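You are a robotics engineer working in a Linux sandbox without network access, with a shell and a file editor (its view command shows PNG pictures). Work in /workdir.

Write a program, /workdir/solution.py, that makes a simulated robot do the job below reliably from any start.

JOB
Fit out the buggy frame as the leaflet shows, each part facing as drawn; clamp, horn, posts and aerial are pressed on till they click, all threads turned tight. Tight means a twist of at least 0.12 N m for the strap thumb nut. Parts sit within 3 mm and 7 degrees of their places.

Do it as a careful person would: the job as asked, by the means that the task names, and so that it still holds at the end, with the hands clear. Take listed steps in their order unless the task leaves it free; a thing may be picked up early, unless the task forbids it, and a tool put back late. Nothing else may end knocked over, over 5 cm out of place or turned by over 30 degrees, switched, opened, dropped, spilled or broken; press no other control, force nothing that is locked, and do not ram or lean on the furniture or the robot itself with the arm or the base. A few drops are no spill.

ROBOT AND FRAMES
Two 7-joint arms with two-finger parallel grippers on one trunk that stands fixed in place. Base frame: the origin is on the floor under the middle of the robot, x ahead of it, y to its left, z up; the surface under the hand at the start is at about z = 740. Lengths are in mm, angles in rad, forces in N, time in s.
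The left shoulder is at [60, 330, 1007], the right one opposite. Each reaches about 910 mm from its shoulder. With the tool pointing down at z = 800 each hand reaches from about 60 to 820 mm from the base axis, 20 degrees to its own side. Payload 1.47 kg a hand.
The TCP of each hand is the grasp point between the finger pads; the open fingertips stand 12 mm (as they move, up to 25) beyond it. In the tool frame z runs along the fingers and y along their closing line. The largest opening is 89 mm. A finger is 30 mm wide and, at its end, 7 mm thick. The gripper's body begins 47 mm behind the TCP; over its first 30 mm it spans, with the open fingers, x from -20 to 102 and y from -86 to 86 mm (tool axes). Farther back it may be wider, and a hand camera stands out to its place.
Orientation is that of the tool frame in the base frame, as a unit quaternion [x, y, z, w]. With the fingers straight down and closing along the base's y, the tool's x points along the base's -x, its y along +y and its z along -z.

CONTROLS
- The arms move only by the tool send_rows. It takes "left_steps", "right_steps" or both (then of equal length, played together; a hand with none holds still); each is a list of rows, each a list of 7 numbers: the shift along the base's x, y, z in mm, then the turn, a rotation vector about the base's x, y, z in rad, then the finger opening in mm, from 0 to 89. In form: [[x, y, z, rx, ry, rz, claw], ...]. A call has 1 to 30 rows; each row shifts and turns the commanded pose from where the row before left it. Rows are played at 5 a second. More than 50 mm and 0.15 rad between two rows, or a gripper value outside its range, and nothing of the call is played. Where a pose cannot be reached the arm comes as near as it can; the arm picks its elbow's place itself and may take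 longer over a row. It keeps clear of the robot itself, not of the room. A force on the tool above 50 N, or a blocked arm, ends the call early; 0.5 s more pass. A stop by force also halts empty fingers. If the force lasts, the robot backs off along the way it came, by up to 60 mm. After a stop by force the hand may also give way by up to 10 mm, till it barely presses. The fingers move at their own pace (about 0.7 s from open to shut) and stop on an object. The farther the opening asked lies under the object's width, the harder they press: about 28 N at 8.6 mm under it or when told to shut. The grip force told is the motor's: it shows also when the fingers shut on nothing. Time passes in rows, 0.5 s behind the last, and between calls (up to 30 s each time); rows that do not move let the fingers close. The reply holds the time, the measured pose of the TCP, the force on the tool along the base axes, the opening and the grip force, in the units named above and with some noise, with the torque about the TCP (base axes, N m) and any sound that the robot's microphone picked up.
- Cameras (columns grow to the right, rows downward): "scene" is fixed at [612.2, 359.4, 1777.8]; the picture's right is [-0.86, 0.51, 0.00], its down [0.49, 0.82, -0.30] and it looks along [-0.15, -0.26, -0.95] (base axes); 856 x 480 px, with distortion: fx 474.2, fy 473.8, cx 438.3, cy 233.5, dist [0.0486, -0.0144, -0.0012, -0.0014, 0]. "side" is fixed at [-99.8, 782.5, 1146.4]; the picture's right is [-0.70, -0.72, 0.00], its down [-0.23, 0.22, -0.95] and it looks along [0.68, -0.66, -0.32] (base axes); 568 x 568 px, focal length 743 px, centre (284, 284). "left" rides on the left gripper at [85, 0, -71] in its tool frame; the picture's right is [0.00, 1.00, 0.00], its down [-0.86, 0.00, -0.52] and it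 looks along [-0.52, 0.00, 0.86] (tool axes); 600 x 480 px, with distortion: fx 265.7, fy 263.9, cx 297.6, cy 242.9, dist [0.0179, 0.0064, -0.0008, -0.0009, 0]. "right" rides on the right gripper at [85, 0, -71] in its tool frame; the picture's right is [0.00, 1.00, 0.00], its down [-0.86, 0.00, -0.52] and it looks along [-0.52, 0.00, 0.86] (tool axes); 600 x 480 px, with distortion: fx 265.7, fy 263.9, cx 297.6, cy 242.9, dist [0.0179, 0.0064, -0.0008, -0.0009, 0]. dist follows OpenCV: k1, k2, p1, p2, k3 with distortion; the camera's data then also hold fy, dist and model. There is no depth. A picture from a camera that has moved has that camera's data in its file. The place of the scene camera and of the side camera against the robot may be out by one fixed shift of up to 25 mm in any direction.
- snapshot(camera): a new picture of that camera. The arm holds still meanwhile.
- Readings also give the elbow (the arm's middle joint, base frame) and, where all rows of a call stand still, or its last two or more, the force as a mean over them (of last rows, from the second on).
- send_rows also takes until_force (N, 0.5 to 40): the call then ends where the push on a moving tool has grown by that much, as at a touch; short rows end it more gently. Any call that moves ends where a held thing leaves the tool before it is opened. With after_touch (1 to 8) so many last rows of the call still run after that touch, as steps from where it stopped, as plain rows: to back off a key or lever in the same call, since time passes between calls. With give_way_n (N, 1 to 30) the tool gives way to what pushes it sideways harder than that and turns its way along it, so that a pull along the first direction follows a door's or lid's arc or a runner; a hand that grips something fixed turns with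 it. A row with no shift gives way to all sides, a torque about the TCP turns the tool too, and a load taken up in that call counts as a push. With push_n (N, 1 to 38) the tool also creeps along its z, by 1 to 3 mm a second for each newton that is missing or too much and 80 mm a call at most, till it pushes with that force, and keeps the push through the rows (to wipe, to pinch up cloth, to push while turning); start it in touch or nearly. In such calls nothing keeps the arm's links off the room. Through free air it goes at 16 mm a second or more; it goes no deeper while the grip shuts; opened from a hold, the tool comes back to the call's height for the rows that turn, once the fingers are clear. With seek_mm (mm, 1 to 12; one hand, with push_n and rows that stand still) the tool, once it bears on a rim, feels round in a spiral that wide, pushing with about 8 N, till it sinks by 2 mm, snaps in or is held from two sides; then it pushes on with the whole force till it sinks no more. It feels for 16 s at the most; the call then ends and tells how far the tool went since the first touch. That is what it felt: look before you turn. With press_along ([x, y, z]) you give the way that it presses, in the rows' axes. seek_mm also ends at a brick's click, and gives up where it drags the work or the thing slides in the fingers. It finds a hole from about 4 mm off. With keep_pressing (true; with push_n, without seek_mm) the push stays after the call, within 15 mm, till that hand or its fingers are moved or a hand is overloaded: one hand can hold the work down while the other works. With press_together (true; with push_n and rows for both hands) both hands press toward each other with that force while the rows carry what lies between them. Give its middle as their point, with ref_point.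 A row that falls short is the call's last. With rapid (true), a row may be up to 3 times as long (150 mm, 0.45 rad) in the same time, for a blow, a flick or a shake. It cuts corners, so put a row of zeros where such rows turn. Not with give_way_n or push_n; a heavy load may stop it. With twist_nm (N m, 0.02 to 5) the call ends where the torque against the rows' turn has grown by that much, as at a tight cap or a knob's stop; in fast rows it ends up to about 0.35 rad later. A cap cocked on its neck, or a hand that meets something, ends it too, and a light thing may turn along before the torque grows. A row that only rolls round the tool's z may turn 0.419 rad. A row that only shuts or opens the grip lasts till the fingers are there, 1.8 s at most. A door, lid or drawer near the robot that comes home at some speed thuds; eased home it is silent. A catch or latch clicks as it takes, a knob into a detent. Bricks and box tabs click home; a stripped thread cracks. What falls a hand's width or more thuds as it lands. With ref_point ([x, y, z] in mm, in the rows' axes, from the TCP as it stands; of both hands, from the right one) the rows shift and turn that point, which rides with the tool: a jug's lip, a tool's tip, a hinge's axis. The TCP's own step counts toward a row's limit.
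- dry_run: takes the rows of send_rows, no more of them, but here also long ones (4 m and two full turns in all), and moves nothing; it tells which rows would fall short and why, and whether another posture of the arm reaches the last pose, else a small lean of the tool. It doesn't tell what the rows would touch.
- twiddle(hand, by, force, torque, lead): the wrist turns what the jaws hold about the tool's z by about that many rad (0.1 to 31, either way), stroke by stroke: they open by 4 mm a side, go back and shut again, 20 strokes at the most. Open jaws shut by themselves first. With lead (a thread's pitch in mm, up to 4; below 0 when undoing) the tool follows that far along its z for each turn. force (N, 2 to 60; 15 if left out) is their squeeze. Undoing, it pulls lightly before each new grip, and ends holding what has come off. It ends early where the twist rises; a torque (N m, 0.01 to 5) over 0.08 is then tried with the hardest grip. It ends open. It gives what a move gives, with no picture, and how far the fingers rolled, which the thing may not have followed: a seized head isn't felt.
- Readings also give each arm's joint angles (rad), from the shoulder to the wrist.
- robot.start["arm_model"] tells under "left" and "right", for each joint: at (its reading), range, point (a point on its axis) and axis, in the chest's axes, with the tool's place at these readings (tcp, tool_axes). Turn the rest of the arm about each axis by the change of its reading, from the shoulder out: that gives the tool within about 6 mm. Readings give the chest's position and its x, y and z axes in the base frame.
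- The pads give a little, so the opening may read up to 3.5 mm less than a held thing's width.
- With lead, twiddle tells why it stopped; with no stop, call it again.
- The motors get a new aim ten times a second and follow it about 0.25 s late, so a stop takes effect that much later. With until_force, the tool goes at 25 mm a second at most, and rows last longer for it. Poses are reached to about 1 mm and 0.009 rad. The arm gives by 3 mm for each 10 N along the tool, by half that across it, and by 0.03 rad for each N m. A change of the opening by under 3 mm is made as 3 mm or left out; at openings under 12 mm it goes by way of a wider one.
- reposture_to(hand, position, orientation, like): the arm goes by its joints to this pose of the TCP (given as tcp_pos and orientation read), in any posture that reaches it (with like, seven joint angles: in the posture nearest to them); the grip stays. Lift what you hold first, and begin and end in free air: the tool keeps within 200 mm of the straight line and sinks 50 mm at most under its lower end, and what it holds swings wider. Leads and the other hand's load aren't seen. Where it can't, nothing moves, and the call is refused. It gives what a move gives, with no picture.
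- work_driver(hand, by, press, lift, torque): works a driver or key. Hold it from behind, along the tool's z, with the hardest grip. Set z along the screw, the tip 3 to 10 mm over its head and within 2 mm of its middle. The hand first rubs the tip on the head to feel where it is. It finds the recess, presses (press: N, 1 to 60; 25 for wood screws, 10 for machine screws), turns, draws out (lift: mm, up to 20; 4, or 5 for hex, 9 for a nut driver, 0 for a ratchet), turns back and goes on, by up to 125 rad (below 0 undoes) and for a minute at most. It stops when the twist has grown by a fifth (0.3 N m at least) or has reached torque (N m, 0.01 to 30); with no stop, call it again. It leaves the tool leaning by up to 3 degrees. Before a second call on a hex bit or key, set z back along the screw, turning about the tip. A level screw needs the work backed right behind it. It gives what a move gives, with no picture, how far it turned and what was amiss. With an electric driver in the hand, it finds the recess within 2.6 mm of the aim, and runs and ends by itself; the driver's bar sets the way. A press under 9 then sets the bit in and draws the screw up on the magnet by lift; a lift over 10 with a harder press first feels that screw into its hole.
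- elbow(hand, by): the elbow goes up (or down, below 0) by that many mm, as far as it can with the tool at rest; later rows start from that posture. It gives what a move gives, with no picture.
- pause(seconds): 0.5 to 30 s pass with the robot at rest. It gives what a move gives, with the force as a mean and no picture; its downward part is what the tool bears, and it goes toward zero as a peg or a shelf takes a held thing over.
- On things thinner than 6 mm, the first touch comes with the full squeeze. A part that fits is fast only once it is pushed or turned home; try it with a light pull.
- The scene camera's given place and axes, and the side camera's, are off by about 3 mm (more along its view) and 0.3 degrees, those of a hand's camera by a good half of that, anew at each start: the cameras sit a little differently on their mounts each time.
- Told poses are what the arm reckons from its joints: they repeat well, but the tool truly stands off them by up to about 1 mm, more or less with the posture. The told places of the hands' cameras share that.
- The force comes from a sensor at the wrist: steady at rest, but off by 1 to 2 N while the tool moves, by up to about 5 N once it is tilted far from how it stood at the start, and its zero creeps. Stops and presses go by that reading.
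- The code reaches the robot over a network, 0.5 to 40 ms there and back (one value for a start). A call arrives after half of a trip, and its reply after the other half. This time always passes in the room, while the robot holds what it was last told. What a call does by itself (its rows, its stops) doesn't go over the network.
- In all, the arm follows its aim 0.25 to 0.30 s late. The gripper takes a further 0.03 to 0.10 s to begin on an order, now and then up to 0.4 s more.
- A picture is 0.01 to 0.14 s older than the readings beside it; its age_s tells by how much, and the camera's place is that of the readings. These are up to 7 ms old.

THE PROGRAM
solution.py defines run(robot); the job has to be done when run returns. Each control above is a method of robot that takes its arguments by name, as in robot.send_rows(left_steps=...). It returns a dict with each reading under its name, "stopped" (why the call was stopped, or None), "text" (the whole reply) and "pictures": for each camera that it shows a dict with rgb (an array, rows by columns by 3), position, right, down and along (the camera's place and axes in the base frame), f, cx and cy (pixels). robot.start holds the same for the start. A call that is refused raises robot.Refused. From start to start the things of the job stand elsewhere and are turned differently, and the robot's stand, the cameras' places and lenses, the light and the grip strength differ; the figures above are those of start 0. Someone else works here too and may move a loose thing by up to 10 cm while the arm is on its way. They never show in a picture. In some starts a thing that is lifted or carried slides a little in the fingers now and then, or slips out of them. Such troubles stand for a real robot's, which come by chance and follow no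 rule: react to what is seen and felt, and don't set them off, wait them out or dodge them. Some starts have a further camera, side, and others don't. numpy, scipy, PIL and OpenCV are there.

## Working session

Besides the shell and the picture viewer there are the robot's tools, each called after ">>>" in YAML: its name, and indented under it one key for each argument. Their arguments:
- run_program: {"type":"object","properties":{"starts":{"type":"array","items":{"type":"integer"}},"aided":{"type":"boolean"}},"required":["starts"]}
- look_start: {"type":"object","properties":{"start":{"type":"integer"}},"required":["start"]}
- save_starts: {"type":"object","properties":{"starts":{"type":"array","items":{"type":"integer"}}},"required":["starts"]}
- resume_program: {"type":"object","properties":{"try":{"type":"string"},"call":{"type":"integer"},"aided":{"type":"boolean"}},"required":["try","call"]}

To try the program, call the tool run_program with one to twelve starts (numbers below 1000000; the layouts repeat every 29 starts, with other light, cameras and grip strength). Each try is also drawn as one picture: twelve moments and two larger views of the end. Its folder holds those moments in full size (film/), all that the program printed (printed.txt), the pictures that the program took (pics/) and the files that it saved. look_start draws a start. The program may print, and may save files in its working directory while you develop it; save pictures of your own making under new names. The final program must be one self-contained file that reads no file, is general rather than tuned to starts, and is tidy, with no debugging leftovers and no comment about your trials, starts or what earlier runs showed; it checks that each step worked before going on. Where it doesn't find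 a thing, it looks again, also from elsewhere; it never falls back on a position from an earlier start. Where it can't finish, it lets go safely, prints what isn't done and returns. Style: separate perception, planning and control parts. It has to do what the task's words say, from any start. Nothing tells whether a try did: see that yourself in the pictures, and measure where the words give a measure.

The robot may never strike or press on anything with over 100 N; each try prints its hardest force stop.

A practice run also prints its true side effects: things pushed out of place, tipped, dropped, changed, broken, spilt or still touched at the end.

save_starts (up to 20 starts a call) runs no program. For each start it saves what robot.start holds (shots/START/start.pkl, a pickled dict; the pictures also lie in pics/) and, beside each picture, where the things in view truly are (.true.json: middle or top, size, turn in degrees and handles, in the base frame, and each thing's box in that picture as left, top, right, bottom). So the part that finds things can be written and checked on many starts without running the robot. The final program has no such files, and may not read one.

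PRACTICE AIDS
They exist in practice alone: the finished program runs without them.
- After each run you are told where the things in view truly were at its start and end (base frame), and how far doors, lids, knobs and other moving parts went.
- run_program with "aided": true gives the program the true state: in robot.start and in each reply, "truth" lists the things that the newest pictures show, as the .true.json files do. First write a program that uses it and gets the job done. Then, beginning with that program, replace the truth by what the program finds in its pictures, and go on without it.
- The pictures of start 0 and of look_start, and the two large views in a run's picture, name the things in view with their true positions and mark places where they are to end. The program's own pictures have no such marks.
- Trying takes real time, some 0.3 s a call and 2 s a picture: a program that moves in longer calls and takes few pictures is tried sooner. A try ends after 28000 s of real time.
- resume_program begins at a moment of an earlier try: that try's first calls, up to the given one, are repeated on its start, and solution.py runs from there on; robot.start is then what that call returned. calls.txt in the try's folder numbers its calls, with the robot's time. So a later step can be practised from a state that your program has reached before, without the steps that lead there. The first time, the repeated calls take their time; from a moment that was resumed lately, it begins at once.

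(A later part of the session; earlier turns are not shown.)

```bash
cd /workdir; cat dev/src/f_control.py
```

```text
# ======================================================================================
# Control
# ======================================================================================

class Mishap(Exception):
    """A move or a check went wrong; the step can be tried anew."""


class Hand:
    """One arm with its gripper and camera."""

    def __init__(self, robot, side):
        self.robot, self.side = robot, side
        self.out = 1 if side == "left" else -1
        self.arm = Arm(robot.start, side)
        self.thing = self.hold = self.width = None  # what it holds, its pose in the tool's axes, its width
        self.read(robot.start)
        self.camera = Camera()
        self.claw = 89.0
        self.parked = False

    def read(self, reply):
        self.reply = reply
        orientation = Rotation.from_quat(reply[self.side + "_orientation"])
        self.tool = pose(reply[self.side + "_tcp_pos"], orientation.as_matrix())
        self.angles = np.array(reply[self.side + "_joint angles"])
        self.opening = reply[self.side + "_opening"]
        self.load = reply[self.side + "_contact_force"][2]
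        if self.thing:
            self.thing.place = self.tool @ self.hold
        return reply["stopped"]

    def play(self, tools, claw=None, **options):
        """Goes through poses of the tool, one for each row; tells why it stopped early, if it did."""
        self.claw = self.claw if claw is None else float(np.clip(claw, 0, 89))
        self.parked = False
        rows = [[*(b[:3, 3] - a[:3, 3]), *rotvec_of(b[:3, :3] @ a[:3, :3].T), self.claw]
                for a, b in zip([self.tool] + tools, tools)]
        for first in range(0, len(rows), 30):
            stopped = self.read(self.robot.send_rows(**{self.side + "_steps": rows[first:first + 30]}, **options))
            if stopped:
                return stopped
        return None

    def follow(self, tools, claw=None):
        """Goes through poses in free air and comes to rest at the last one."""
        stopped = self.play(tools + tools[-1:], claw)
        if stopped:
            raise Mishap(f"the {self.side} hand was stopped: {stopped}")
        if np.linalg.norm(self.tool[:3, 3] - tools[-1][:3, 3]) > 6 or angle_between(self.tool, tools[-1]) > 0.06:
            raise Mishap(f"the {self.side} hand fell short")

    def go(self, goal, claw=None, step=30):
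        self.follow(between(self.tool, goal, step=step) or [goal], claw)

    def feel(self, goal, force, step):
        """Goes to a pose till it touches; tells whether it did."""
        return bool(self.play(between(self.tool, goal, step=step) or [goal], until_force=force))

    def ease(self, unloaded):
        """Rises till the tool hardly presses any more."""
        for _ in range(5):
            if self.load > unloaded + 2.5:
                note("ease", self.load, unloaded, self.tool[:3, 3])  # DEV
                self.play([shifted(self.tool, 0.45 * (self.load - unloaded) * Z)] * 2)

    def seek(self):
        """Feels round for a hole that the held thing stands over."""
        unloaded = self.load
        self.play([self.tool] * 4, push_n=10, seek_mm=4, press_along=[0, 0, -1])
        note("seek", self.load, self.tool[:3, 3], brief(self.reply))  # DEV
        self.read(self.robot.pause(seconds=0.5))
        note("paused", self.load, self.tool[:3, 3])  # DEV
        self.ease(unloaded)

    def press(self):
        """Presses straight down, from a touch; tells whether it heard a click."""
        unloaded = self.load
        self.feel(shifted(self.tool, -45 * Z), 39, 1.5)
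        note("press", self.reply[self.side + "_contact_force"], brief(self.reply))  # DEV
        clicked = "heard" in self.reply
        self.ease(unloaded)
        return clicked

    def grip(self, claw):
        self.play([self.tool] * 2, claw)

    def look(self):
        picture = self.robot.snapshot(camera=self.side)["pictures"][self.side]
        return View(picture, self.camera, self.tool, self.opening)

    def raise_elbow(self):
        if abs(self.angles[2]) > 0.5:
            self.read(self.robot.elbow(hand=self.side, by=150))


class Job:
    """Fits the parts one after the other."""

    # Where the left hand looks from at first: place, yaw and lean. The right one mirrors it.
    SURVEY = [((340, 130, 980), 0, 0), ((340, 390, 980), 0.6, 0), ((540, 300, 1000), 1.57, 0),
              ((540, 50, 1000), 1.57, 0), ((590, 130, 1040), 3.14, 0.42), ((590, 400, 1040), 3.14, 0.42)]

    def __init__(self, robot):
        self.robot = robot
        self.hands = {side: Hand(robot, side) for side in ("left", "right")}
        self.scene, self.done = None, []
        self.last_seen, self.false_leads = {}, {}

    # ---- getting about

    def travel(self, hand, goal, claw=None):
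        for other in self.hands.values():
            if other is not hand:
                self.park(other)
        self.move(hand, goal, claw)

    def move(self, hand, goal, claw=None):
        hand.raise_elbow()
        if self.scene is None:
            winding = hand.arm.winding(hand.tool, hand.angles, goal, hand.arm.solve(goal[None])[0][0])
            return hand.follow(between(hand.tool, goal, winding) or [goal], claw)
        load = few_points(hand.thing.kind.shape, hand.hold, 150) if hand.thing else None
        opening = hand.opening if claw is None else max(claw, hand.opening)
        hand.follow(way(hand.arm, hand.tool, hand.angles, goal, opening, load,
                        Terrain(self.scene, hand.thing)) or [goal], claw)

    def park(self, hand):
        if not hand.parked:
            yaw = hand.out * np.clip(hand.out * lean_and_yaw(hand.tool)[1], 0.5, 3.0)
            self.move(hand, tool_pose((330, 490 * hand.out, 1000), yaw))
            hand.parked = True

    # ---- looking

    def survey(self):
        views = []
        for hand in self.hands.values():
            own = []
            for (x, y, z), yaw, lean in self.SURVEY:
                self.travel(hand, tool_pose((x, y * hand.out, z), yaw * hand.out, -lean * Y), 89)
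                own.append(hand.look())
            hand.camera.calibrate(own)
            views += own
        self.scene = Scene(views, 740.0)
        self.scene.take_stock(views)
        if not self.scene.named("frame"):
            raise Mishap("the frame is not found")

    def look_at(self, point, distance, earlier=()):
        """A view of a point by whichever hand gets there best; a hand that holds something keeps the turn."""
        hands = [hand for hand in self.hands.values() if hand.thing] or self.hands.values()
        hand, tool = vantage(hands, Terrain(self.scene), point, distance, [view.eye for view in earlier])
        if hand is None:
            return []
        self.travel(hand, tool, None if hand.thing else 89)
        return [hand.look()]

    def hunt(self, name):
        """Looks for a thing round where it was last, and then all over the table."""
        scene = self.scene
        middle = scene.named("frame")[0].middle * (1, 1, 0) + scene.level * Z
        last = self.last_seen.get(name, middle)
        points = [middle + (x, y, 0) for x in (-220, -30, 160) for y in (-350, -120, 110, 340)]
        points.sort(key=lambda point: np.linalg.norm(point - last))
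        views = []
        for point in [last * (1, 1, 0) + scene.level * Z] * 2 * (name in self.last_seen) + points:
            views += self.look_at(point, 270, views[-1:])
            if views:
                scene.review(views[-1], point)
                region = ROUGH.around(point, 220) * ROUGH.grown(scene.top, 16) * (scene.unknown < scene.level + 60)
                for place in self.false_leads.get(name, []):
                    region *= 1 - ROUGH.around(place, 25)
                if scene.find([name], views[-1:], region, 0.5, usual=False):
                    return
        raise Mishap(f"the {name} is not found")

    def forget(self, thing):
        self.scene.things.remove(thing)
        self.last_seen[thing.name] = thing.middle

    def check_frame(self, view, near, play):
        """Brings the frame's pose up to date from a close view; tells whether that shows it."""
        frame = self.scene.named("frame")[0]
        fit = fit_pose(frame.kind.shape, frame.place, [view], play * np.array([1, 1, 0.2, 0.001, 0.001, 0.006]),
                       [view.gripper + self.scene.bodies(frame)], pivot=carry(inverse(frame.place), near),
                       reach=int(3 + 4 * play))
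        note_fit("frame", fit, frame.place, near)  # DEV
        if fit.share > 0.35:
            self.scene.move_frame(fit.place)
        return fit.share > 0.35

    def find_frame(self):
        """Looks for the frame from high above."""
        frame = self.scene.named("frame")[0]
        found = search("frame", frame.kind.rests, self.look_at(frame.middle, 300), ROUGH.around(frame.middle, 170),
                       np.full(ROUGH.size, self.scene.level), [], 4)
        if found and found[0].score > 0.3:
            self.scene.move_frame(found[0].place)

    def check_hold(self, hand, view):
        """Measures how the held thing lies in the fingers; its depth is kept unless it clearly slid."""
        thing, pads = hand.thing, (fingertip(hand.opening) - 6) * Z
        firm, slid = (fit_pose(thing.kind.shape, thing.place, [view], freedom, [view.gripper + self.scene.bodies(thing)],
                               hand.tool[:3, :3], carry(inverse(hand.hold), pads), reach)
                      for freedom, reach in (((1.5, 0.6, 0.15, 0.012, 0.05, 0.015), 10),
                                             ((4, 0.6, 4, 0.02, 0.2, 0.02), 24)))
        [note_fit(n, Fit(inverse(hand.tool) @ f.place, f.share, f.count), hand.hold, pads) for n, f in (("firm", firm), ("slid", slid))]; note()  # DEV
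        fit = slid if slid.share > firm.share + 0.15 else firm
        if fit.share > 0.4:
            hand.hold, thing.place = inverse(hand.tool) @ fit.place, fit.place

    # ---- picking up and putting down

    def plan(self, thing, step, held=None):
        leg = Planner(self.hands, self.scene, thing, step, held).plan()
        if leg is None:
            raise Mishap(f"there is no way to take the {thing.name} to its seat")
        return leg

    def study(self, thing):
        """Fits a thing that may lean to two close views."""
        views = self.look_at(thing.middle, 170)
        views += self.look_at(thing.middle, 170, views)
        before = thing.place  # DEV
        if not views or not self.scene.refit(thing, views):
            self.forget(thing)
            raise Mishap(f"the {thing.name} is not where it was")
        note_fit("studied", Fit(thing.place, thing.score), before, thing.middle)  # DEV

    def approach(self, thing, step):
        """Brings a hand over the thing and measures where that lies; gives the leg to go with it."""
        if self.scene.unsettled(thing):
            self.study(thing)
        leg = self.plan(thing, step)
        for _ in range(4):
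            hand = self.hands[leg.side]
            self.travel(hand, leg.source @ leg.grip @ pose(-60 * Z), min(leg.width + 34, 89))
            view = hand.look()
            self.scene.review(view, thing.middle, thing)
            before = thing.place
            if not self.scene.refit(thing, [view]):
                self.forget(thing)
                self.scene.find([thing.name], [view], ROUGH.around(thing.middle, 130), 0.6)
                raise Mishap(f"the {thing.name} is not where it was")
            note_fit("lying", Fit(thing.place, thing.score), before, thing.middle)  # DEV
            leg.source = thing.place @ inverse(before) @ leg.source
            if (np.linalg.norm(thing.place[:3, 3] - before[:3, 3]) < 12 and angle_between(thing.place, before) < 0.2
                    and Terrain(self.scene, thing).admits((leg.source @ leg.grip)[None], np.array([leg.width]), PLAY, 0)):
                return leg
            leg = self.plan(thing, step)
        raise Mishap(f"no grip on the {thing.name} holds good")

    def pick(self, thing, leg):
        hand = self.hands[leg.side]
        goal = leg.source @ leg.grip
        hand.go(goal @ pose(-45 * Z), leg.width + PLAY)
        touched = hand.feel(goal, 4, 4)
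        if np.linalg.norm(hand.tool[:3, 3] - goal[:3, 3]) < 3:
            if touched:
                hand.go(shifted(hand.tool, 0.8 * Z))
            hand.grip(0)
            note("grip", leg.width, hand.opening, touched)  # DEV
            if leg.width - 4 < hand.opening < leg.width + 2:
                off = carry(inverse(hand.tool), goal[:3, 3]) * (1, 0, 1)
                hand.thing, hand.hold, hand.width = thing, pose(off) @ inverse(leg.grip), leg.width
                hand.follow(between(hand.tool, shifted(hand.tool, 16 * Z), step=6) + [shifted(hand.tool, 45 * Z)])
                return self.check_hold(hand, hand.look())
            hand.grip(max(leg.width, hand.opening) + PLAY)
        hand.go(hand.tool @ pose(-60 * Z))
        self.forget(thing)
        raise Mishap(f"the fingers missed the {thing.name}")

    def let_go(self, hand):
        """Opens as far as there is room, and backs off along the fingers."""
        terrain, width = Terrain(self.scene, hand.thing), np.array([hand.width])
        hand.thing = None
        hand.grip(hand.width + next((play for play in (PLAY, 8) if terrain.admits(hand.tool[None], width, play)),
                                    RELEASE))
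        hand.follow([hand.tool @ pose(-back * Z) for back in (5, 15, 35, 60)])

    def put(self, hand, target):
        thing = hand.thing
        self.travel(hand, shifted(target, 30 * Z) @ inverse(hand.hold))
        self.check_hold(hand, hand.look())
        goal = target @ inverse(hand.hold)
        hand.go(shifted(goal, 8 * Z))
        touched = hand.feel(shifted(goal, -2 * Z), 3, 1)
        note("put", touched, (hand.tool[:3, 3] - goal[:3, 3]).round(1))  # DEV
        self.let_go(hand)
        self.forget(thing)
        views = self.look_at(thing.middle, 170)
        views += self.look_at(thing.middle, 170, views)
        found = self.scene.find([thing.name], views, ROUGH.around(thing.middle, 50), 0.55, usual=False)
        for thing in found:
            self.scene.refit(thing, views)
        note([(t.score, t.place[2, :3].round(2)) for t in found])  # DEV

    # ---- seating

    def aim(self, hand, step, variant, play):
        """Measures the frame and the held thing in one view; gives the tool's pose that seats the thing."""
        view = hand.look()
        if not self.check_frame(view, self.scene.seat(step)[:3, 3], play) and play > 1:
            self.find_frame()
            raise Mishap("the frame was not where it had been")
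        self.check_hold(hand, view)
        return self.scene.seat(step) @ variant @ inverse(hand.hold)

    def seat(self, hand, target, step):
        thing, variant = hand.thing, inverse(self.scene.seat(step)) @ target
        self.travel(hand, shifted(target, (step.entry + 25) * Z) @ inverse(hand.hold))
        goal = self.aim(hand, step, variant, 3)
        for _ in range(3):
            hand.go(shifted(goal, (step.entry + 4) * Z))
            goal = self.aim(hand, step, variant, 0.5)
            if np.linalg.norm((hand.tool[:2, 3] - goal[:2, 3])) < 0.8 and angle_between(hand.tool, goal) < 0.02:
                break
        hand.go(shifted(goal, (step.entry + 3) * Z))
        touched = hand.feel(shifted(goal, -3 * Z), 4, 1.5)
        note("down", touched, (hand.tool[:3, 3] - goal[:3, 3]).round(1), hand.reply[hand.side + "_contact_force"])  # DEV
        if hand.tool[2, 3] - goal[2, 3] > 0.6 * step.entry and step.fastening != "thread":
            hand.seek()
            note("sought", (hand.tool[:3, 3] - goal[:3, 3]).round(1))  # DEV
        if step.fastening == "click" and not step.crown:
            clicked = hand.press()
            note("pressed", clicked, (hand.tool[:3, 3] - goal[:3, 3]).round(1))  # DEV
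        if step.fastening == "thread":
            for _ in range(4):
                hand.read(self.robot.twiddle(hand=hand.side, by=31, force=15, torque=0.2, lead=1.0))
                note("twiddled", (hand.tool[:3, 3] - goal[:3, 3]).round(1), brief(hand.reply))  # DEV
                if hand.reply["stopped"]:
                    break
        self.let_go(hand)
        if step.crown:
            tool = tool_pose(carry(self.scene.seat(step), step.crown) + fingertip(0) * Z, lean_and_yaw(hand.tool)[1])
            hand.go(shifted(tool, 40 * Z), 0)
            hand.go(shifted(tool, (step.entry + 4) * Z))
            hand.feel(shifted(tool, -3 * Z), 3, 1.5)
            note("on crown", (hand.tool[:3, 3] - tool[:3, 3]).round(1))  # DEV
            clicked = hand.press()
            note("pressed", clicked, (hand.tool[:3, 3] - tool[:3, 3]).round(1))  # DEV
            hand.go(shifted(tool, 45 * Z))
            hand.grip(60)
        thing.seated = True
        view = hand.look()
        self.check_frame(view, goal[:3, 3], 3)
        fit = fit_pose(thing.kind.shape, self.scene.seat(step), [view], (1.5, 1.5, 0.5, 0.02, 0.02, 0.05),
                       [view.gripper + self.scene.bodies(thing)])
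        note_fit("seated", fit, self.scene.seat(step), goal[:3, 3]); note(true_places(hand.reply, self.scene, thing))  # DEV
        thing.place = fit.place

    def advance(self, step):
        """Takes a step's part one leg on its way; tells whether it is seated then."""
        hand = next((hand for hand in self.hands.values() if hand.thing), None)
        if hand is None:
            if all(thing.seated for thing in self.scene.named(step.name)):
                self.hunt(step.name)
            thing = min((thing for thing in self.scene.named(step.name) if not thing.seated),
                        key=lambda thing: np.linalg.norm(thing.middle - self.scene.seat(step)[:3, 3]))
            leg = self.approach(thing, step)
            hand = self.hands[leg.side]
            note(f"\n== {step.name}: {leg.side} w{leg.width} last {leg.last} t={hand.reply['clock']}", [round(np.degrees(np.arccos(np.clip(-(p @ leg.grip)[2, 2], -1, 1)))) for p in (leg.source, leg.target)])  # DEV
            self.pick(thing, leg)
        else:
            leg = self.plan(hand.thing, step, Leg(hand.side, inverse(hand.hold), hand.width))
        if leg.last:
            self.seat(hand, leg.target, step)
        else:
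            self.put(hand, leg.target)
        return leg.last

    def fit(self, step):
        for _ in range(6):
            try:
                if self.advance(step):
                    return
            except Mishap as mishap:
                print(f"!! {step.name}: {mishap}")
                for hand in self.hands.values():
                    if hand.thing and abs(hand.opening - hand.width) > 4:
                        self.forget(hand.thing)
                        hand.thing = None
        raise Mishap(f"the {step.name} could not be fitted")


def run(robot):
    job = Job(robot)
    job.survey()
    for step in STEPS:
        job.fit(step)
    for hand in job.hands.values():
        job.park(hand)
```

View /workdir/start0/pics/000_scene.png

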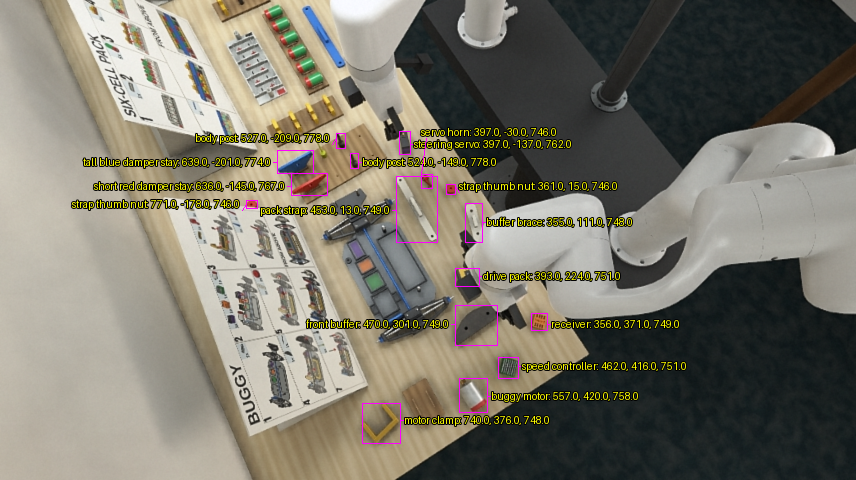

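```bash
cd /workdir; ls runs | tail -40; cat dev/lib.py dev/show.py; cat runs/022_start0/log.txt | cut -c1-260 | tail -60
```

```text
012_start4
012_start6
012_start7
013_start0
014_start0
015_start0
016_start0
017_start0
018_start0
019_start0
020_start0
021_start0
022_start0
023_start30
023_start31
023_start35
023_start37
023_start39
023_start40
023_start45
023_start46
023_start47
023_start49
023_start50
023_start57
024_start34
024_start38
024_start41
024_start59
024_start68
025_start42
025_start43
025_start44
025_start48
025_start52
025_start54
025_start55
025_start56
025_start74
025_start75
import glob,os,json,sys
for _f in sorted(glob.glob('/workdir/dev/src/*.py')):
    exec(compile(open(_f).read(),_f,'exec'))
def loadpic(path):
    p=json.load(open(path[:-4]+'.json')); p['rgb']=cv2.imread(path)[...,::-1].copy(); return p
def draw(view,shape,place,others=(),k=3,pad=15,im=None):
    o=Outline(view,shape,place,others)
    if not len(o.local): return np.zeros((10,10,3),np.uint8)
    off,tr=o.offsets(o.strengths(3),np.zeros(len(o.local)),1.2)
    lo=np.maximum(o.pixels.min(0)-pad,0).astype(int); hi=(o.pixels.max(0)+pad).astype(int)
    im=np.clip(255*(np.clip(view.rgb[lo[1]:hi[1],lo[0]:hi[0],::-1],0,255)/255)**0.75,0,255).astype(np.uint8)
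    if k>20: k=k/max(im.shape[:2])
    im=cv2.resize(im,None,fx=k,fy=k,interpolation=cv2.INTER_CUBIC)
    for p,t,f in zip(o.pixels,tr,off):
        q=((p-lo+0.5)*k-0.5)
        cv2.circle(im,tuple(int(round(v)) for v in q),1,(0,255,0) if t>0.3 and abs(f)<1 else (255,0,255),-1)
    return im
import pickle,time
np.set_printoptions(suppress=True,linewidth=200,precision=3)
def quat_pose(p,q): return pose(p,Rotation.from_quat(q).as_matrix())
def load_survey(s,run='012',verbose=False):
    st,log=pickle.load(open(f'/workdir/runs/{run}_start{s}/survey.pkl','rb')); views=[]; cams={}
    for h in ('left','right'):
        cam=cams[h]=Camera()
        vs=[View(p,cam,T,o) for side,p,T,o,q in log if side==h]
        fit=cam.calibrate([v for v in vs if v.opening>88])
        for v in vs: v.place=v.tool@cam.mount
        C=inverse(Camera().mount)@cam.mount
        if verbose: print(s,h,'share',round(fit.share,2),fit.count,'corr',C[:3,3],rotvec_of(C[:3,:3])*1000,'mount',cam.mount[:3,3])
        views+=vs
    return st,views,cams
TRUE={'servo':'steering servo','receiver':'receiver','controller':'speed controller','motor':'buggy motor','pack':'drive pack','horn':'servo horn','clamp':'motor clamp','buffer':'front buffer','strap':'pack strap','brace':'buffer brace','nut':'strap thumb nut','tall stay':'tall blue damper stay','short stay':'short red damper stay','post':'body post'}
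def truth(s):
    T={}
    for f in glob.glob(f'/workdir/shots/{s%29}/pics/000_*.true.json'):
        for t in json.load(open(f))['things']: T[(t['name'],tuple(t['centre']))]=t
    return list(T.values())
def off_truth(th,T):
    c=[t for t in T if t['name']==TRUE.get(th.name)]
    if not c: return f'{th.middle.round(0)} {np.degrees(yaw_of(th.place)):.0f}'
    t=min(c,key=lambda t:np.linalg.norm(th.middle-t['centre'])); d=np.linalg.norm(th.middle-t['centre'])
    return f'{d:.1f}'
class Run:
    def __init__(s,name):
        s.dir=glob.glob(f'/workdir/runs/{name}*')[0]; s.looks,s.scene_dict,s.start=pickle.load(open(s.dir+'/looks.pkl','rb'))
        s.files=[f for f in sorted(glob.glob(s.dir+'/pics/*.png'),key=lambda f:int(os.path.basename(f).split('_')[0])) if not os.path.basename(f).startswith('000') and ('left' in f or 'right' in f)]
        s.files=s.files[len(s.files)-len(s.looks):]
    def view(s,n):
        l=s.looks[n]; cam=Camera.__new__(Camera); cam.__dict__.update({k:l[k] for k in ('mount','table','window')})
        return View(loadpic(s.files[n]),cam,l['tool'],l['opening'])
    def scene(s,n,when='before'):
        l=s.looks[n]; d=l.get(when) or s.looks[n+1]['before']; sc=Scene.__new__(Scene); sc.__dict__.update(s.scene_dict); sc.things=[Thing(*t) for t in d['things']]
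        held=None
        if d['held'] is not None: held=sc.things[d['held']]; held.place=l['tool']@d['hold']
        return sc,held
def tile(ims,cols,size=330):
    out=[]
    for im in ims:
        k=size/max(im.shape[:2]); im=cv2.resize(im,None,fx=k,fy=k) if abs(k-1)>0.02 else im
        t=np.zeros((size,size,3),np.uint8); t[:im.shape[0],:im.shape[1]]=im[:size,:size]; out.append(t)
    while len(out)%cols: out.append(out[0]*0)
    return np.vstack([np.hstack(out[i:i+cols]) for i in range(0,len(out),cols)])

def told_place(picture):
    u, _, v = np.linalg.svd(np.array([picture["right"], picture["down"], picture["along"]]).T)
    return pose(picture["position"], u @ v)
def note(*a,end='\n'):
    if os.environ.get('NOTE'): print(*a,end=end)
def note_fit(name,fit,before,near):
    change=fit.place@inverse(before)
    print(f"{name} {fit.share:.2f}/{fit.count}",*(carry(change,near)-near).round(1),"|",*np.degrees(rotvec_of(change[:3,:3])).round(1),end="; ")
def load_state(name):
    d=pickle.load(open(f'/workdir/runs/{name}.pkl','rb')); sc=Scene.__new__(Scene); sc.__dict__.update(d['scene']); sc.things=[Thing(*t) for t in d['things']]
    R=type('R',(),{'start':d['start']}); hands={h:Hand(R,h) for h in ('left','right')}
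    for s,h in hands.items(): h.read(d['hands'][s]['reply']); h.parked=d['hands'][s]['parked']; h.camera.__dict__.update(d['hands'][s]['cam'])
    return sc,hands
"""show.py RUN n[:name] ...  name: thing name, 'held' or 'raw'; draws the state after the look"""
from lib import *
r=Run(sys.argv[1]); ims=[]; size=int(os.environ.get('SIZE',330))
for a in sys.argv[2:]:
    n,_,name=a.partition(':'); n=int(n); v=r.view(n); sc,held=r.scene(n,os.environ.get('WHEN','after'))
    if name=='raw': im=np.clip(255*(np.clip(v.rgb[...,::-1],0,255)/255)**0.8,0,255).astype(np.uint8)
    else:
        th=held if name in ('','held') else min(sc.named(name.replace('_',' ')),key=lambda t:np.linalg.norm(t.middle-v.tool[:3,3]))
        im=draw(v,*th.body,v.gripper+sc.bodies(th),k=size,pad=20)
    cv2.putText(im,a,(2,12),0,0.45,(255,255,0),1); ims.append(im)
cv2.imwrite('/workdir/out/m1.png',tile(ims,min(len(ims),int(os.environ.get('COLS',4))),size))
#0 lying 0.94/0 -0.1 0.5 0.0 | -0.0 -0.0 -0.1; 
== short stay: right w5 last True t=974.0 [0, 0]
grip 5 4.8 False
#1 firm 0.98/52 0.2 -0.1 0.0 | 0.1 0.9 0.1; slid 0.98/52 -0.1 -0.1 0.3 | 0.2 0.7 0.2; 
#2 frame 0.73/374 2.0 -1.0 0.4 | 0.0 -0.0 0.3; firm 1.00/52 -0.0 -0.0 -0.0 | 0.1 -0.1 0.0; slid 1.00/52 0.2 -0.0 -0.3 | 0.1 0.1 0.0; 
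#3 frame 0.72/403 -0.2 -0.1 -0.0 | -0.0 0.0 -0.0; firm 1.00/52 0.2 -0.0 -0.0 | 0.0 0.4 -0.0; slid 0.96/54 0.4 -0.0 -0.3 | 0.1 0.6 0.0; 
down True [-0.3 -0.1  8.9] [-0.7, 0.7, 0.0]
[call 380 send_rows stopped: stopped in row 4 (right hand): it sank and bears again, or is held from two sides; the commanded pose is now the measured one]
seek 0.5 [577.1 -25.5 810.4] the right tool went since the first touch: [-0.3, -0.5, -6.9] / stopped in row 4 (right hand): it sank and bears again, or is held from two sides; the commanded pose is now the measured one
paused 0.2 [577.2 -25.4 810.4]
sought [-0.8  0.1  1.8]
#4 frame 0.81/416 0.8 -0.2 -0.0 | -0.1 0.0 0.1; seated 1.00/123 -0.3 0.2 0.2 | -0.1 0.2 -0.2; TRUE short red damper stay [127.8  -0.9  49.7] tilt 0 yaw 88.0
<<state13 call 384 clock 996.2 real 109 cpu 2>>
#5 lying 0.85/0 -0.1 0.6 0.0 | -0.0 0.0 0.3; 
== post: right w6.9 last True t=999.5 [0, 0]
grip 6.9 6.7 False
#6 firm 0.90/29 -0.5 -0.0 -0.0 | 0.1 0.3 -0.0; slid 0.93/28 -0.8 -0.0 0.3 | 0.1 0.6 -0.0; 
#7 frame 0.63/60 -1.1 0.7 0.1 | 0.0 0.0 -0.1; firm 0.00/20 -0.1 -0.0 -0.0 | 0.0 -0.2 0.0; slid 0.09/22 -0.6 -0.1 -0.5 | 0.0 -2.4 0.2; 
#8 frame 0.63/79 -0.3 -0.1 -0.0 | -0.0 -0.0 -0.0; firm 0.89/28 -0.0 -0.0 0.0 | -0.1 0.1 -0.0; slid 0.86/29 -0.4 -0.0 0.4 | -0.1 0.5 -0.0; 
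down True [-0.1 -0.   4.2] [0.2, 0.5, 0.5]
press [-2.8, 0.3, 4.0] heard: snap / stopped in row 20 (right hand): the force on the tool changed by as much as was asked; the commanded pose now lies on the row's line, as far along as the tool got
ease 4.0 0.5 [607.2 -83.  811.2]
pressed True [3.6 1.2 0.3]
#9 frame 0.71/159 3.5 2.1 -0.0 | 0.1 0.0 0.7; seated 0.85/79 1.0 -0.1 0.1 | -0.4 0.6 0.2; TRUE body post [187.7  28.7  57.9] tilt 0 yaw 16.0
<<state14 call 404 clock 1027.2 real 146 cpu 3>>
#10 lying 0.86/0 -0.2 0.2 -0.0 | 0.0 0.0 0.6; 
== post: right w6.9 last True t=1029.6 [0, 0]
grip 6.9 6.7 False
#11 firm 0.90/29 -0.4 -0.0 -0.0 | -0.0 0.3 0.0; slid 0.93/29 -1.2 -0.0 0.8 | -0.0 1.0 0.0; 
#12 frame 0.66/256 0.6 -2.2 0.1 | -0.1 -0.0 0.0; firm 0.84/19 -0.0 -0.0 0.0 | 0.0 -0.1 0.0; slid 0.84/19 -0.6 -0.0 0.5 | 0.1 0.4 0.0; 
#13 frame 0.62/209 0.3 0.4 0.0 | 0.0 -0.0 0.0; firm 0.86/29 0.0 -0.0 0.0 | 0.0 0.0 0.0; slid 0.86/29 -0.6 -0.0 0.6 | 0.0 0.6 0.0; 
down True [ 0.1 -0.3  3.8] [-0.2, -0.1, 0.3]
press [-2.9, -0.6, 2.6] heard: snap / stopped in row 19 (right hand): the force on the tool changed by as much as was asked; the commanded pose now lies on the row's line, as far along as the tool got
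pressed True [3.1 1.2 1.3]
#14 frame 0.76/235 3.1 1.5 -0.1 | -0.1 0.0 1.0; seated 0.98/85 0.6 -1.9 0.4 | 0.5 0.2 -0.5; TRUE body post [185.3 -28.2  57.8] tilt 0 yaw 47.0
<<state15 call 421 clock 1052.7 real 180 cpu 4>>
#15 lying 0.89/0 -0.1 -0.8 0.0 | -0.1 -0.0 -0.3; 
== aerial: right w3 last True t=1054.8 [20, 20]
grip 3 3.3 False
#16 firm 0.72/138 0.8 -0.2 -0.0 | 0.1 -0.1 -0.0; slid 0.74/146 2.8 0.0 -0.6 | -0.0 -3.2 0.1; 
#17 frame 0.81/369 -0.6 0.4 0.1 | -0.1 0.0 0.3; firm 0.80/139 0.3 0.5 -0.0 | -0.3 -0.3 0.0; slid 0.79/162 3.7 0.3 -4.1 | -0.2 -2.1 0.1; 
#18 frame 0.73/378 0.4 0.1 -0.0 | -0.0 0.0 -0.0; firm 0.78/155 0.9 -0.0 -0.0 | -0.1 -2.1 -0.0; slid 0.75/170 3.5 -0.1 -4.1 | 0.1 -1.8 -0.0; 
#19 frame 0.72/424 -0.1 -0.2 0.0 | 0.0 0.0 0.1; firm 0.74/154 0.3 -0.1 -0.0 | 0.1 -0.5 0.0; slid 0.80/177 3.7 -0.1 -4.1 | 0.1 1.6 0.0; 
#20 frame 0.70/401 -0.0 0.2 0.0 | 0.0 0.0 -0.0; firm 0.76/136 0.1 -0.1 -0.0 | 0.1 0.0 0.0; slid 0.75/162 2.5 -0.1 -4.3 | 0.1 0.7 -0.0; 
down True [0.3 0.3 2.7] [0.0, 0.8, 1.0]
press [-1.7, -1.2, 1.1] heard: snap / stopped in row 23 (right hand): the force on the tool changed by as much as was asked; the commanded pose now lies on the row's line, as far along as the tool got
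pressed True [ 3.6  3.4 -2.1]
#21 frame 0.69/424 3.9 1.3 -0.0 | -0.0 -0.0 0.8; seated 0.71/28 0.0 -0.3 0.0 | -0.2 -0.3 0.1; TRUE steering servo [72.6 36.3 26.5] tilt 0 yaw -89.0
<<state16 call 442 clock 1080.4 real 222 cpu 5>>
```

```bash
cd /workdir; grep -h -A6 "== nut" runs/02[01]_start0/log.txt | cut -c1-420; grep -h twiddled runs/0*/log.txt | cut -c1-500; ls runs/021_start0; grep -n -i "twiddle" runs/021_start0/calls.txt | cut -c1-300; grep -h -A22 "== horn" runs/019_start0/log.txt | cut -c1-250 | head -50
```

```text
== nut: left w21.8 last True t=482.3 [0, 0]
grip 21.8 20.7 False
#17 firm 0.85/54 0.1 -0.1 0.0 | -0.0 2.9 -0.0; slid 0.87/54 -0.8 -0.1 1.0 | -0.1 1.3 -0.0; 
#18 frame 0.65/399 -1.2 -0.4 0.2 | -0.0 -0.0 0.2; firm 0.98/54 -0.0 -0.0 0.0 | -0.1 0.1 0.0; slid 1.00/54 -0.7 0.0 0.7 | -0.2 -1.0 0.0; 
#19 frame 0.57/425 0.0 0.1 -0.0 | -0.0 0.0 -0.0; firm 0.98/54 0.0 -0.0 0.0 | -0.1 -0.2 0.0; slid 1.00/53 -0.4 0.0 0.5 | -0.2 -1.0 0.0; 
down True [-0.2 -0.4  5.5] [-0.8, 0.0, 0.9]
twiddled [-1.9  0.1  4.4] fingers rolled: 19.548 / strokes: 7
--
== nut: right w21.8 last False t=650.1 [10, 10]
grip 21.8 21.5 False
#22 firm 1.00/57 -0.4 -0.0 0.0 | -0.1 1.1 0.0; slid 1.00/57 -0.5 -0.0 0.2 | -0.1 1.0 0.0; 
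#23 firm 1.00/57 -0.0 -0.0 0.0 | -0.0 -0.0 0.0; slid 1.00/57 -0.2 -0.0 0.2 | -0.1 -0.3 0.0; 
put False [-0.3 -0.1 -0.2]
#24 #25 [(np.float64(0.8355954057531488), array([0., 0., 1.]))]
#26 lying 0.90/0 -0.4 0.6 -0.1 | -0.0 0.0 0.5; 
== nut: left w21.8 last True t=691.5 [0, 0]
grip 21.8 21.1 False
#27 firm 0.80/56 0.1 -0.0 0.0 | 0.0 2.5 -0.0; slid 0.78/54 -0.9 -0.0 1.1 | 0.1 0.9 -0.0; 
#28 frame 0.78/449 -0.5 -0.3 -0.1 | 0.0 0.1 -0.0; firm 0.86/49 0.1 -0.0 -0.0 | 0.0 -0.0 -0.0; slid 0.84/49 0.3 -0.0 -0.2 | 0.1 0.3 -0.0; 
#29 frame 0.76/354 0.2 0.2 -0.0 | 0.0 0.0 0.1; firm 0.95/56 -0.1 -0.0 0.0 | -0.0 -0.2 -0.0; slid 0.95/55 -0.3 0.0 0.2 | -0.1 -0.5 -0.0; 
down True [0.6 0.1 7.4] [-0.6, 0.1, -0.3]
twiddled [0.9 0.4 8.4] fingers rolled: 17.802 / strokes: 7
twiddled [-1.9  0.1  4.4] fingers rolled: 19.548 / strokes: 7
twiddled [-2.9  0.7  4. ] fingers rolled: 17.994 / strokes: 8 / stopped: the twist at the wrist rose to the torque asked for
twiddled [0.9 0.4 8.4] fingers rolled: 17.802 / strokes: 7
twiddled [-0.2  0.4  7.9] fingers rolled: 18.85 / strokes: 7
twiddled [-0.4  0.1  8.1] fingers rolled: 3.211 / strokes: 4 / stopped: the twist at the wrist rose to the torque asked for
calls.txt
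film
film.png
log.txt
looks.pkl
pics
printed.txt
solution.py
state12.pkl
285:285 560.5 s twiddle
286:286 636.8 s twiddle
325:325 763.8 s twiddle
326:326 831.7 s twiddle
327:327 862.9 s twiddle
== horn: left w31.6 last False t=297.9 [0, 67]
grip 31.6 31.8 False
#1 firm 0.66/94 -0.5 0.0 0.0 | 0.0 0.4 0.0; slid 0.73/94 -1.1 -0.0 1.8 | 0.2 -4.6 -0.2; 
#2 firm 0.60/100 -0.3 0.1 0.0 | -0.1 0.9 0.1; slid 0.67/98 -1.0 0.0 1.9 | 0.1 -4.1 -0.1; 
put False [ 0.1  0.3 -0.9]
#3 #4 [(np.float64(0.762821655681278), array([0.14, 0.37, 0.92]))]
#5 lying 0.72/0 -0.4 -0.4 -0.0 | 0.0 -0.0 -0.9; 
== horn: left w13.6 last True t=331.6 [23, 0]
grip 13.6 14.1 False
#6 firm 0.53/78 -0.2 -0.1 -0.0 | -0.1 1.3 -0.3; slid 0.55/83 0.7 -0.1 -1.2 | -0.1 2.1 -0.3; 
#7 frame 0.41/517 -0.2 -0.6 -0.3 | -0.0 -0.0 0.1; firm 0.52/79 0.1 0.3 -0.0 | 0.2 -0.1 -0.6; slid 0.53/79 0.9 0.2 -1.0 | 0.2 0.4 -0.8; 
#8 frame 0.40/493 0.3 0.3 -0.0 | -0.0 -0.0 -0.1; firm 0.51/77 0.1 -0.7 -0.0 | -0.1 -0.2 0.1; slid 0.42/86 5.5 -0.4 -1.0 | -0.0 -23.8 -0.1; 
#9 frame 0.42/491 -0.0 0.2 -0.0 | 0.0 -0.0 0.0; firm 0.48/79 -0.1 0.6 -0.0 | 0.1 -0.2 -0.4; slid 0.52/81 0.9 0.4 -1.2 | 0.0 0.6 -0.6; 
down True [ 0.4 -0.1  2.5] [-0.4, 0.2, 1.0]
on crown [0.5 0.3 0.7]
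press [0.0, 0.2, 1.2] heard: snap / stopped in row 21 (left hand): the force on the tool changed by as much as was asked; the commanded pose now lies on the row's line, as far along as the tool got
pressed True [ 5.7 -1.2 -0.3]
#10 frame 0.53/593 -0.1 0.1 0.0 | 0.0 0.0 0.1; seated 0.88/64 -0.4 -0.7 0.3 | -0.1 -0.7 2.0; TRUE servo horn [84.2 28.2 51.1] tilt 0 yaw -87.0
<<state5 call 194 clock 365.4 real 72 cpu 6>>
#11 lying 0.65/0 -0.3 -0.9 -0.0 | 0.0 0.0 0.9; 
== clamp: left w59.6 last True t=370.3 [60, 30]
grip 59.6 59.9 False
#12 firm 0.71/212 0.7 0.1 0.1 | 0.2 -3.3 0.2; slid 0.72/212 0.4 0.1 0.4 | 0.2 -3.3 0.1; 
#13 frame 0.66/243 0.2 -1.5 0.1 | -0.0 0.0 -0.0; firm 0.70/183 0.1 -0.3 0.1 | -0.3 -0.8 -0.3; slid 0.71/198 -0.5 -0.1 0.6 | -0.2 -1.0 -0.4; 
#14 frame 0.55/157 -0.1 0.2 -0.0 | -0.0 -0.0 0.0; firm 0.64/169 -0.3 0.0 0.0 | 0.1 0.8 -0.2; slid 0.64/166 -0.5 0.1 0.2 | 0.2 0.8 -0.1; 
#15 frame 0.50/143 0.2 -0.0 -0.0 | 0.0 -0.0 -0.0; firm 0.57/161 -0.5 0.0 0.0 | 0.0 1.0 -0.0; slid 0.60/156 -0.2 0.1 0.3 | 0.1 -0.3 0.2; 
#16 frame 0.68/87 0.2 -0.2 0.0 | -0.0 0.0 -0.1; firm 0.70/161 0.4 -0.0 0.1 | -0.0 -1.0 -0.0; slid 0.68/155 0.1 0.0 0.3 | 0.0 -1.2 0.1; 
down True [-0.4  0.3  1.6] [0.7, -0.1, 1.1]
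on crown [0.4 0.1 1.4]
press [-0.9, -0.3, 0.0] heard: snap / stopped in row 17 (left hand): the force on the tool changed by as much as was asked; the commanded pose now lies on the row's line, as far along as the tool got
```

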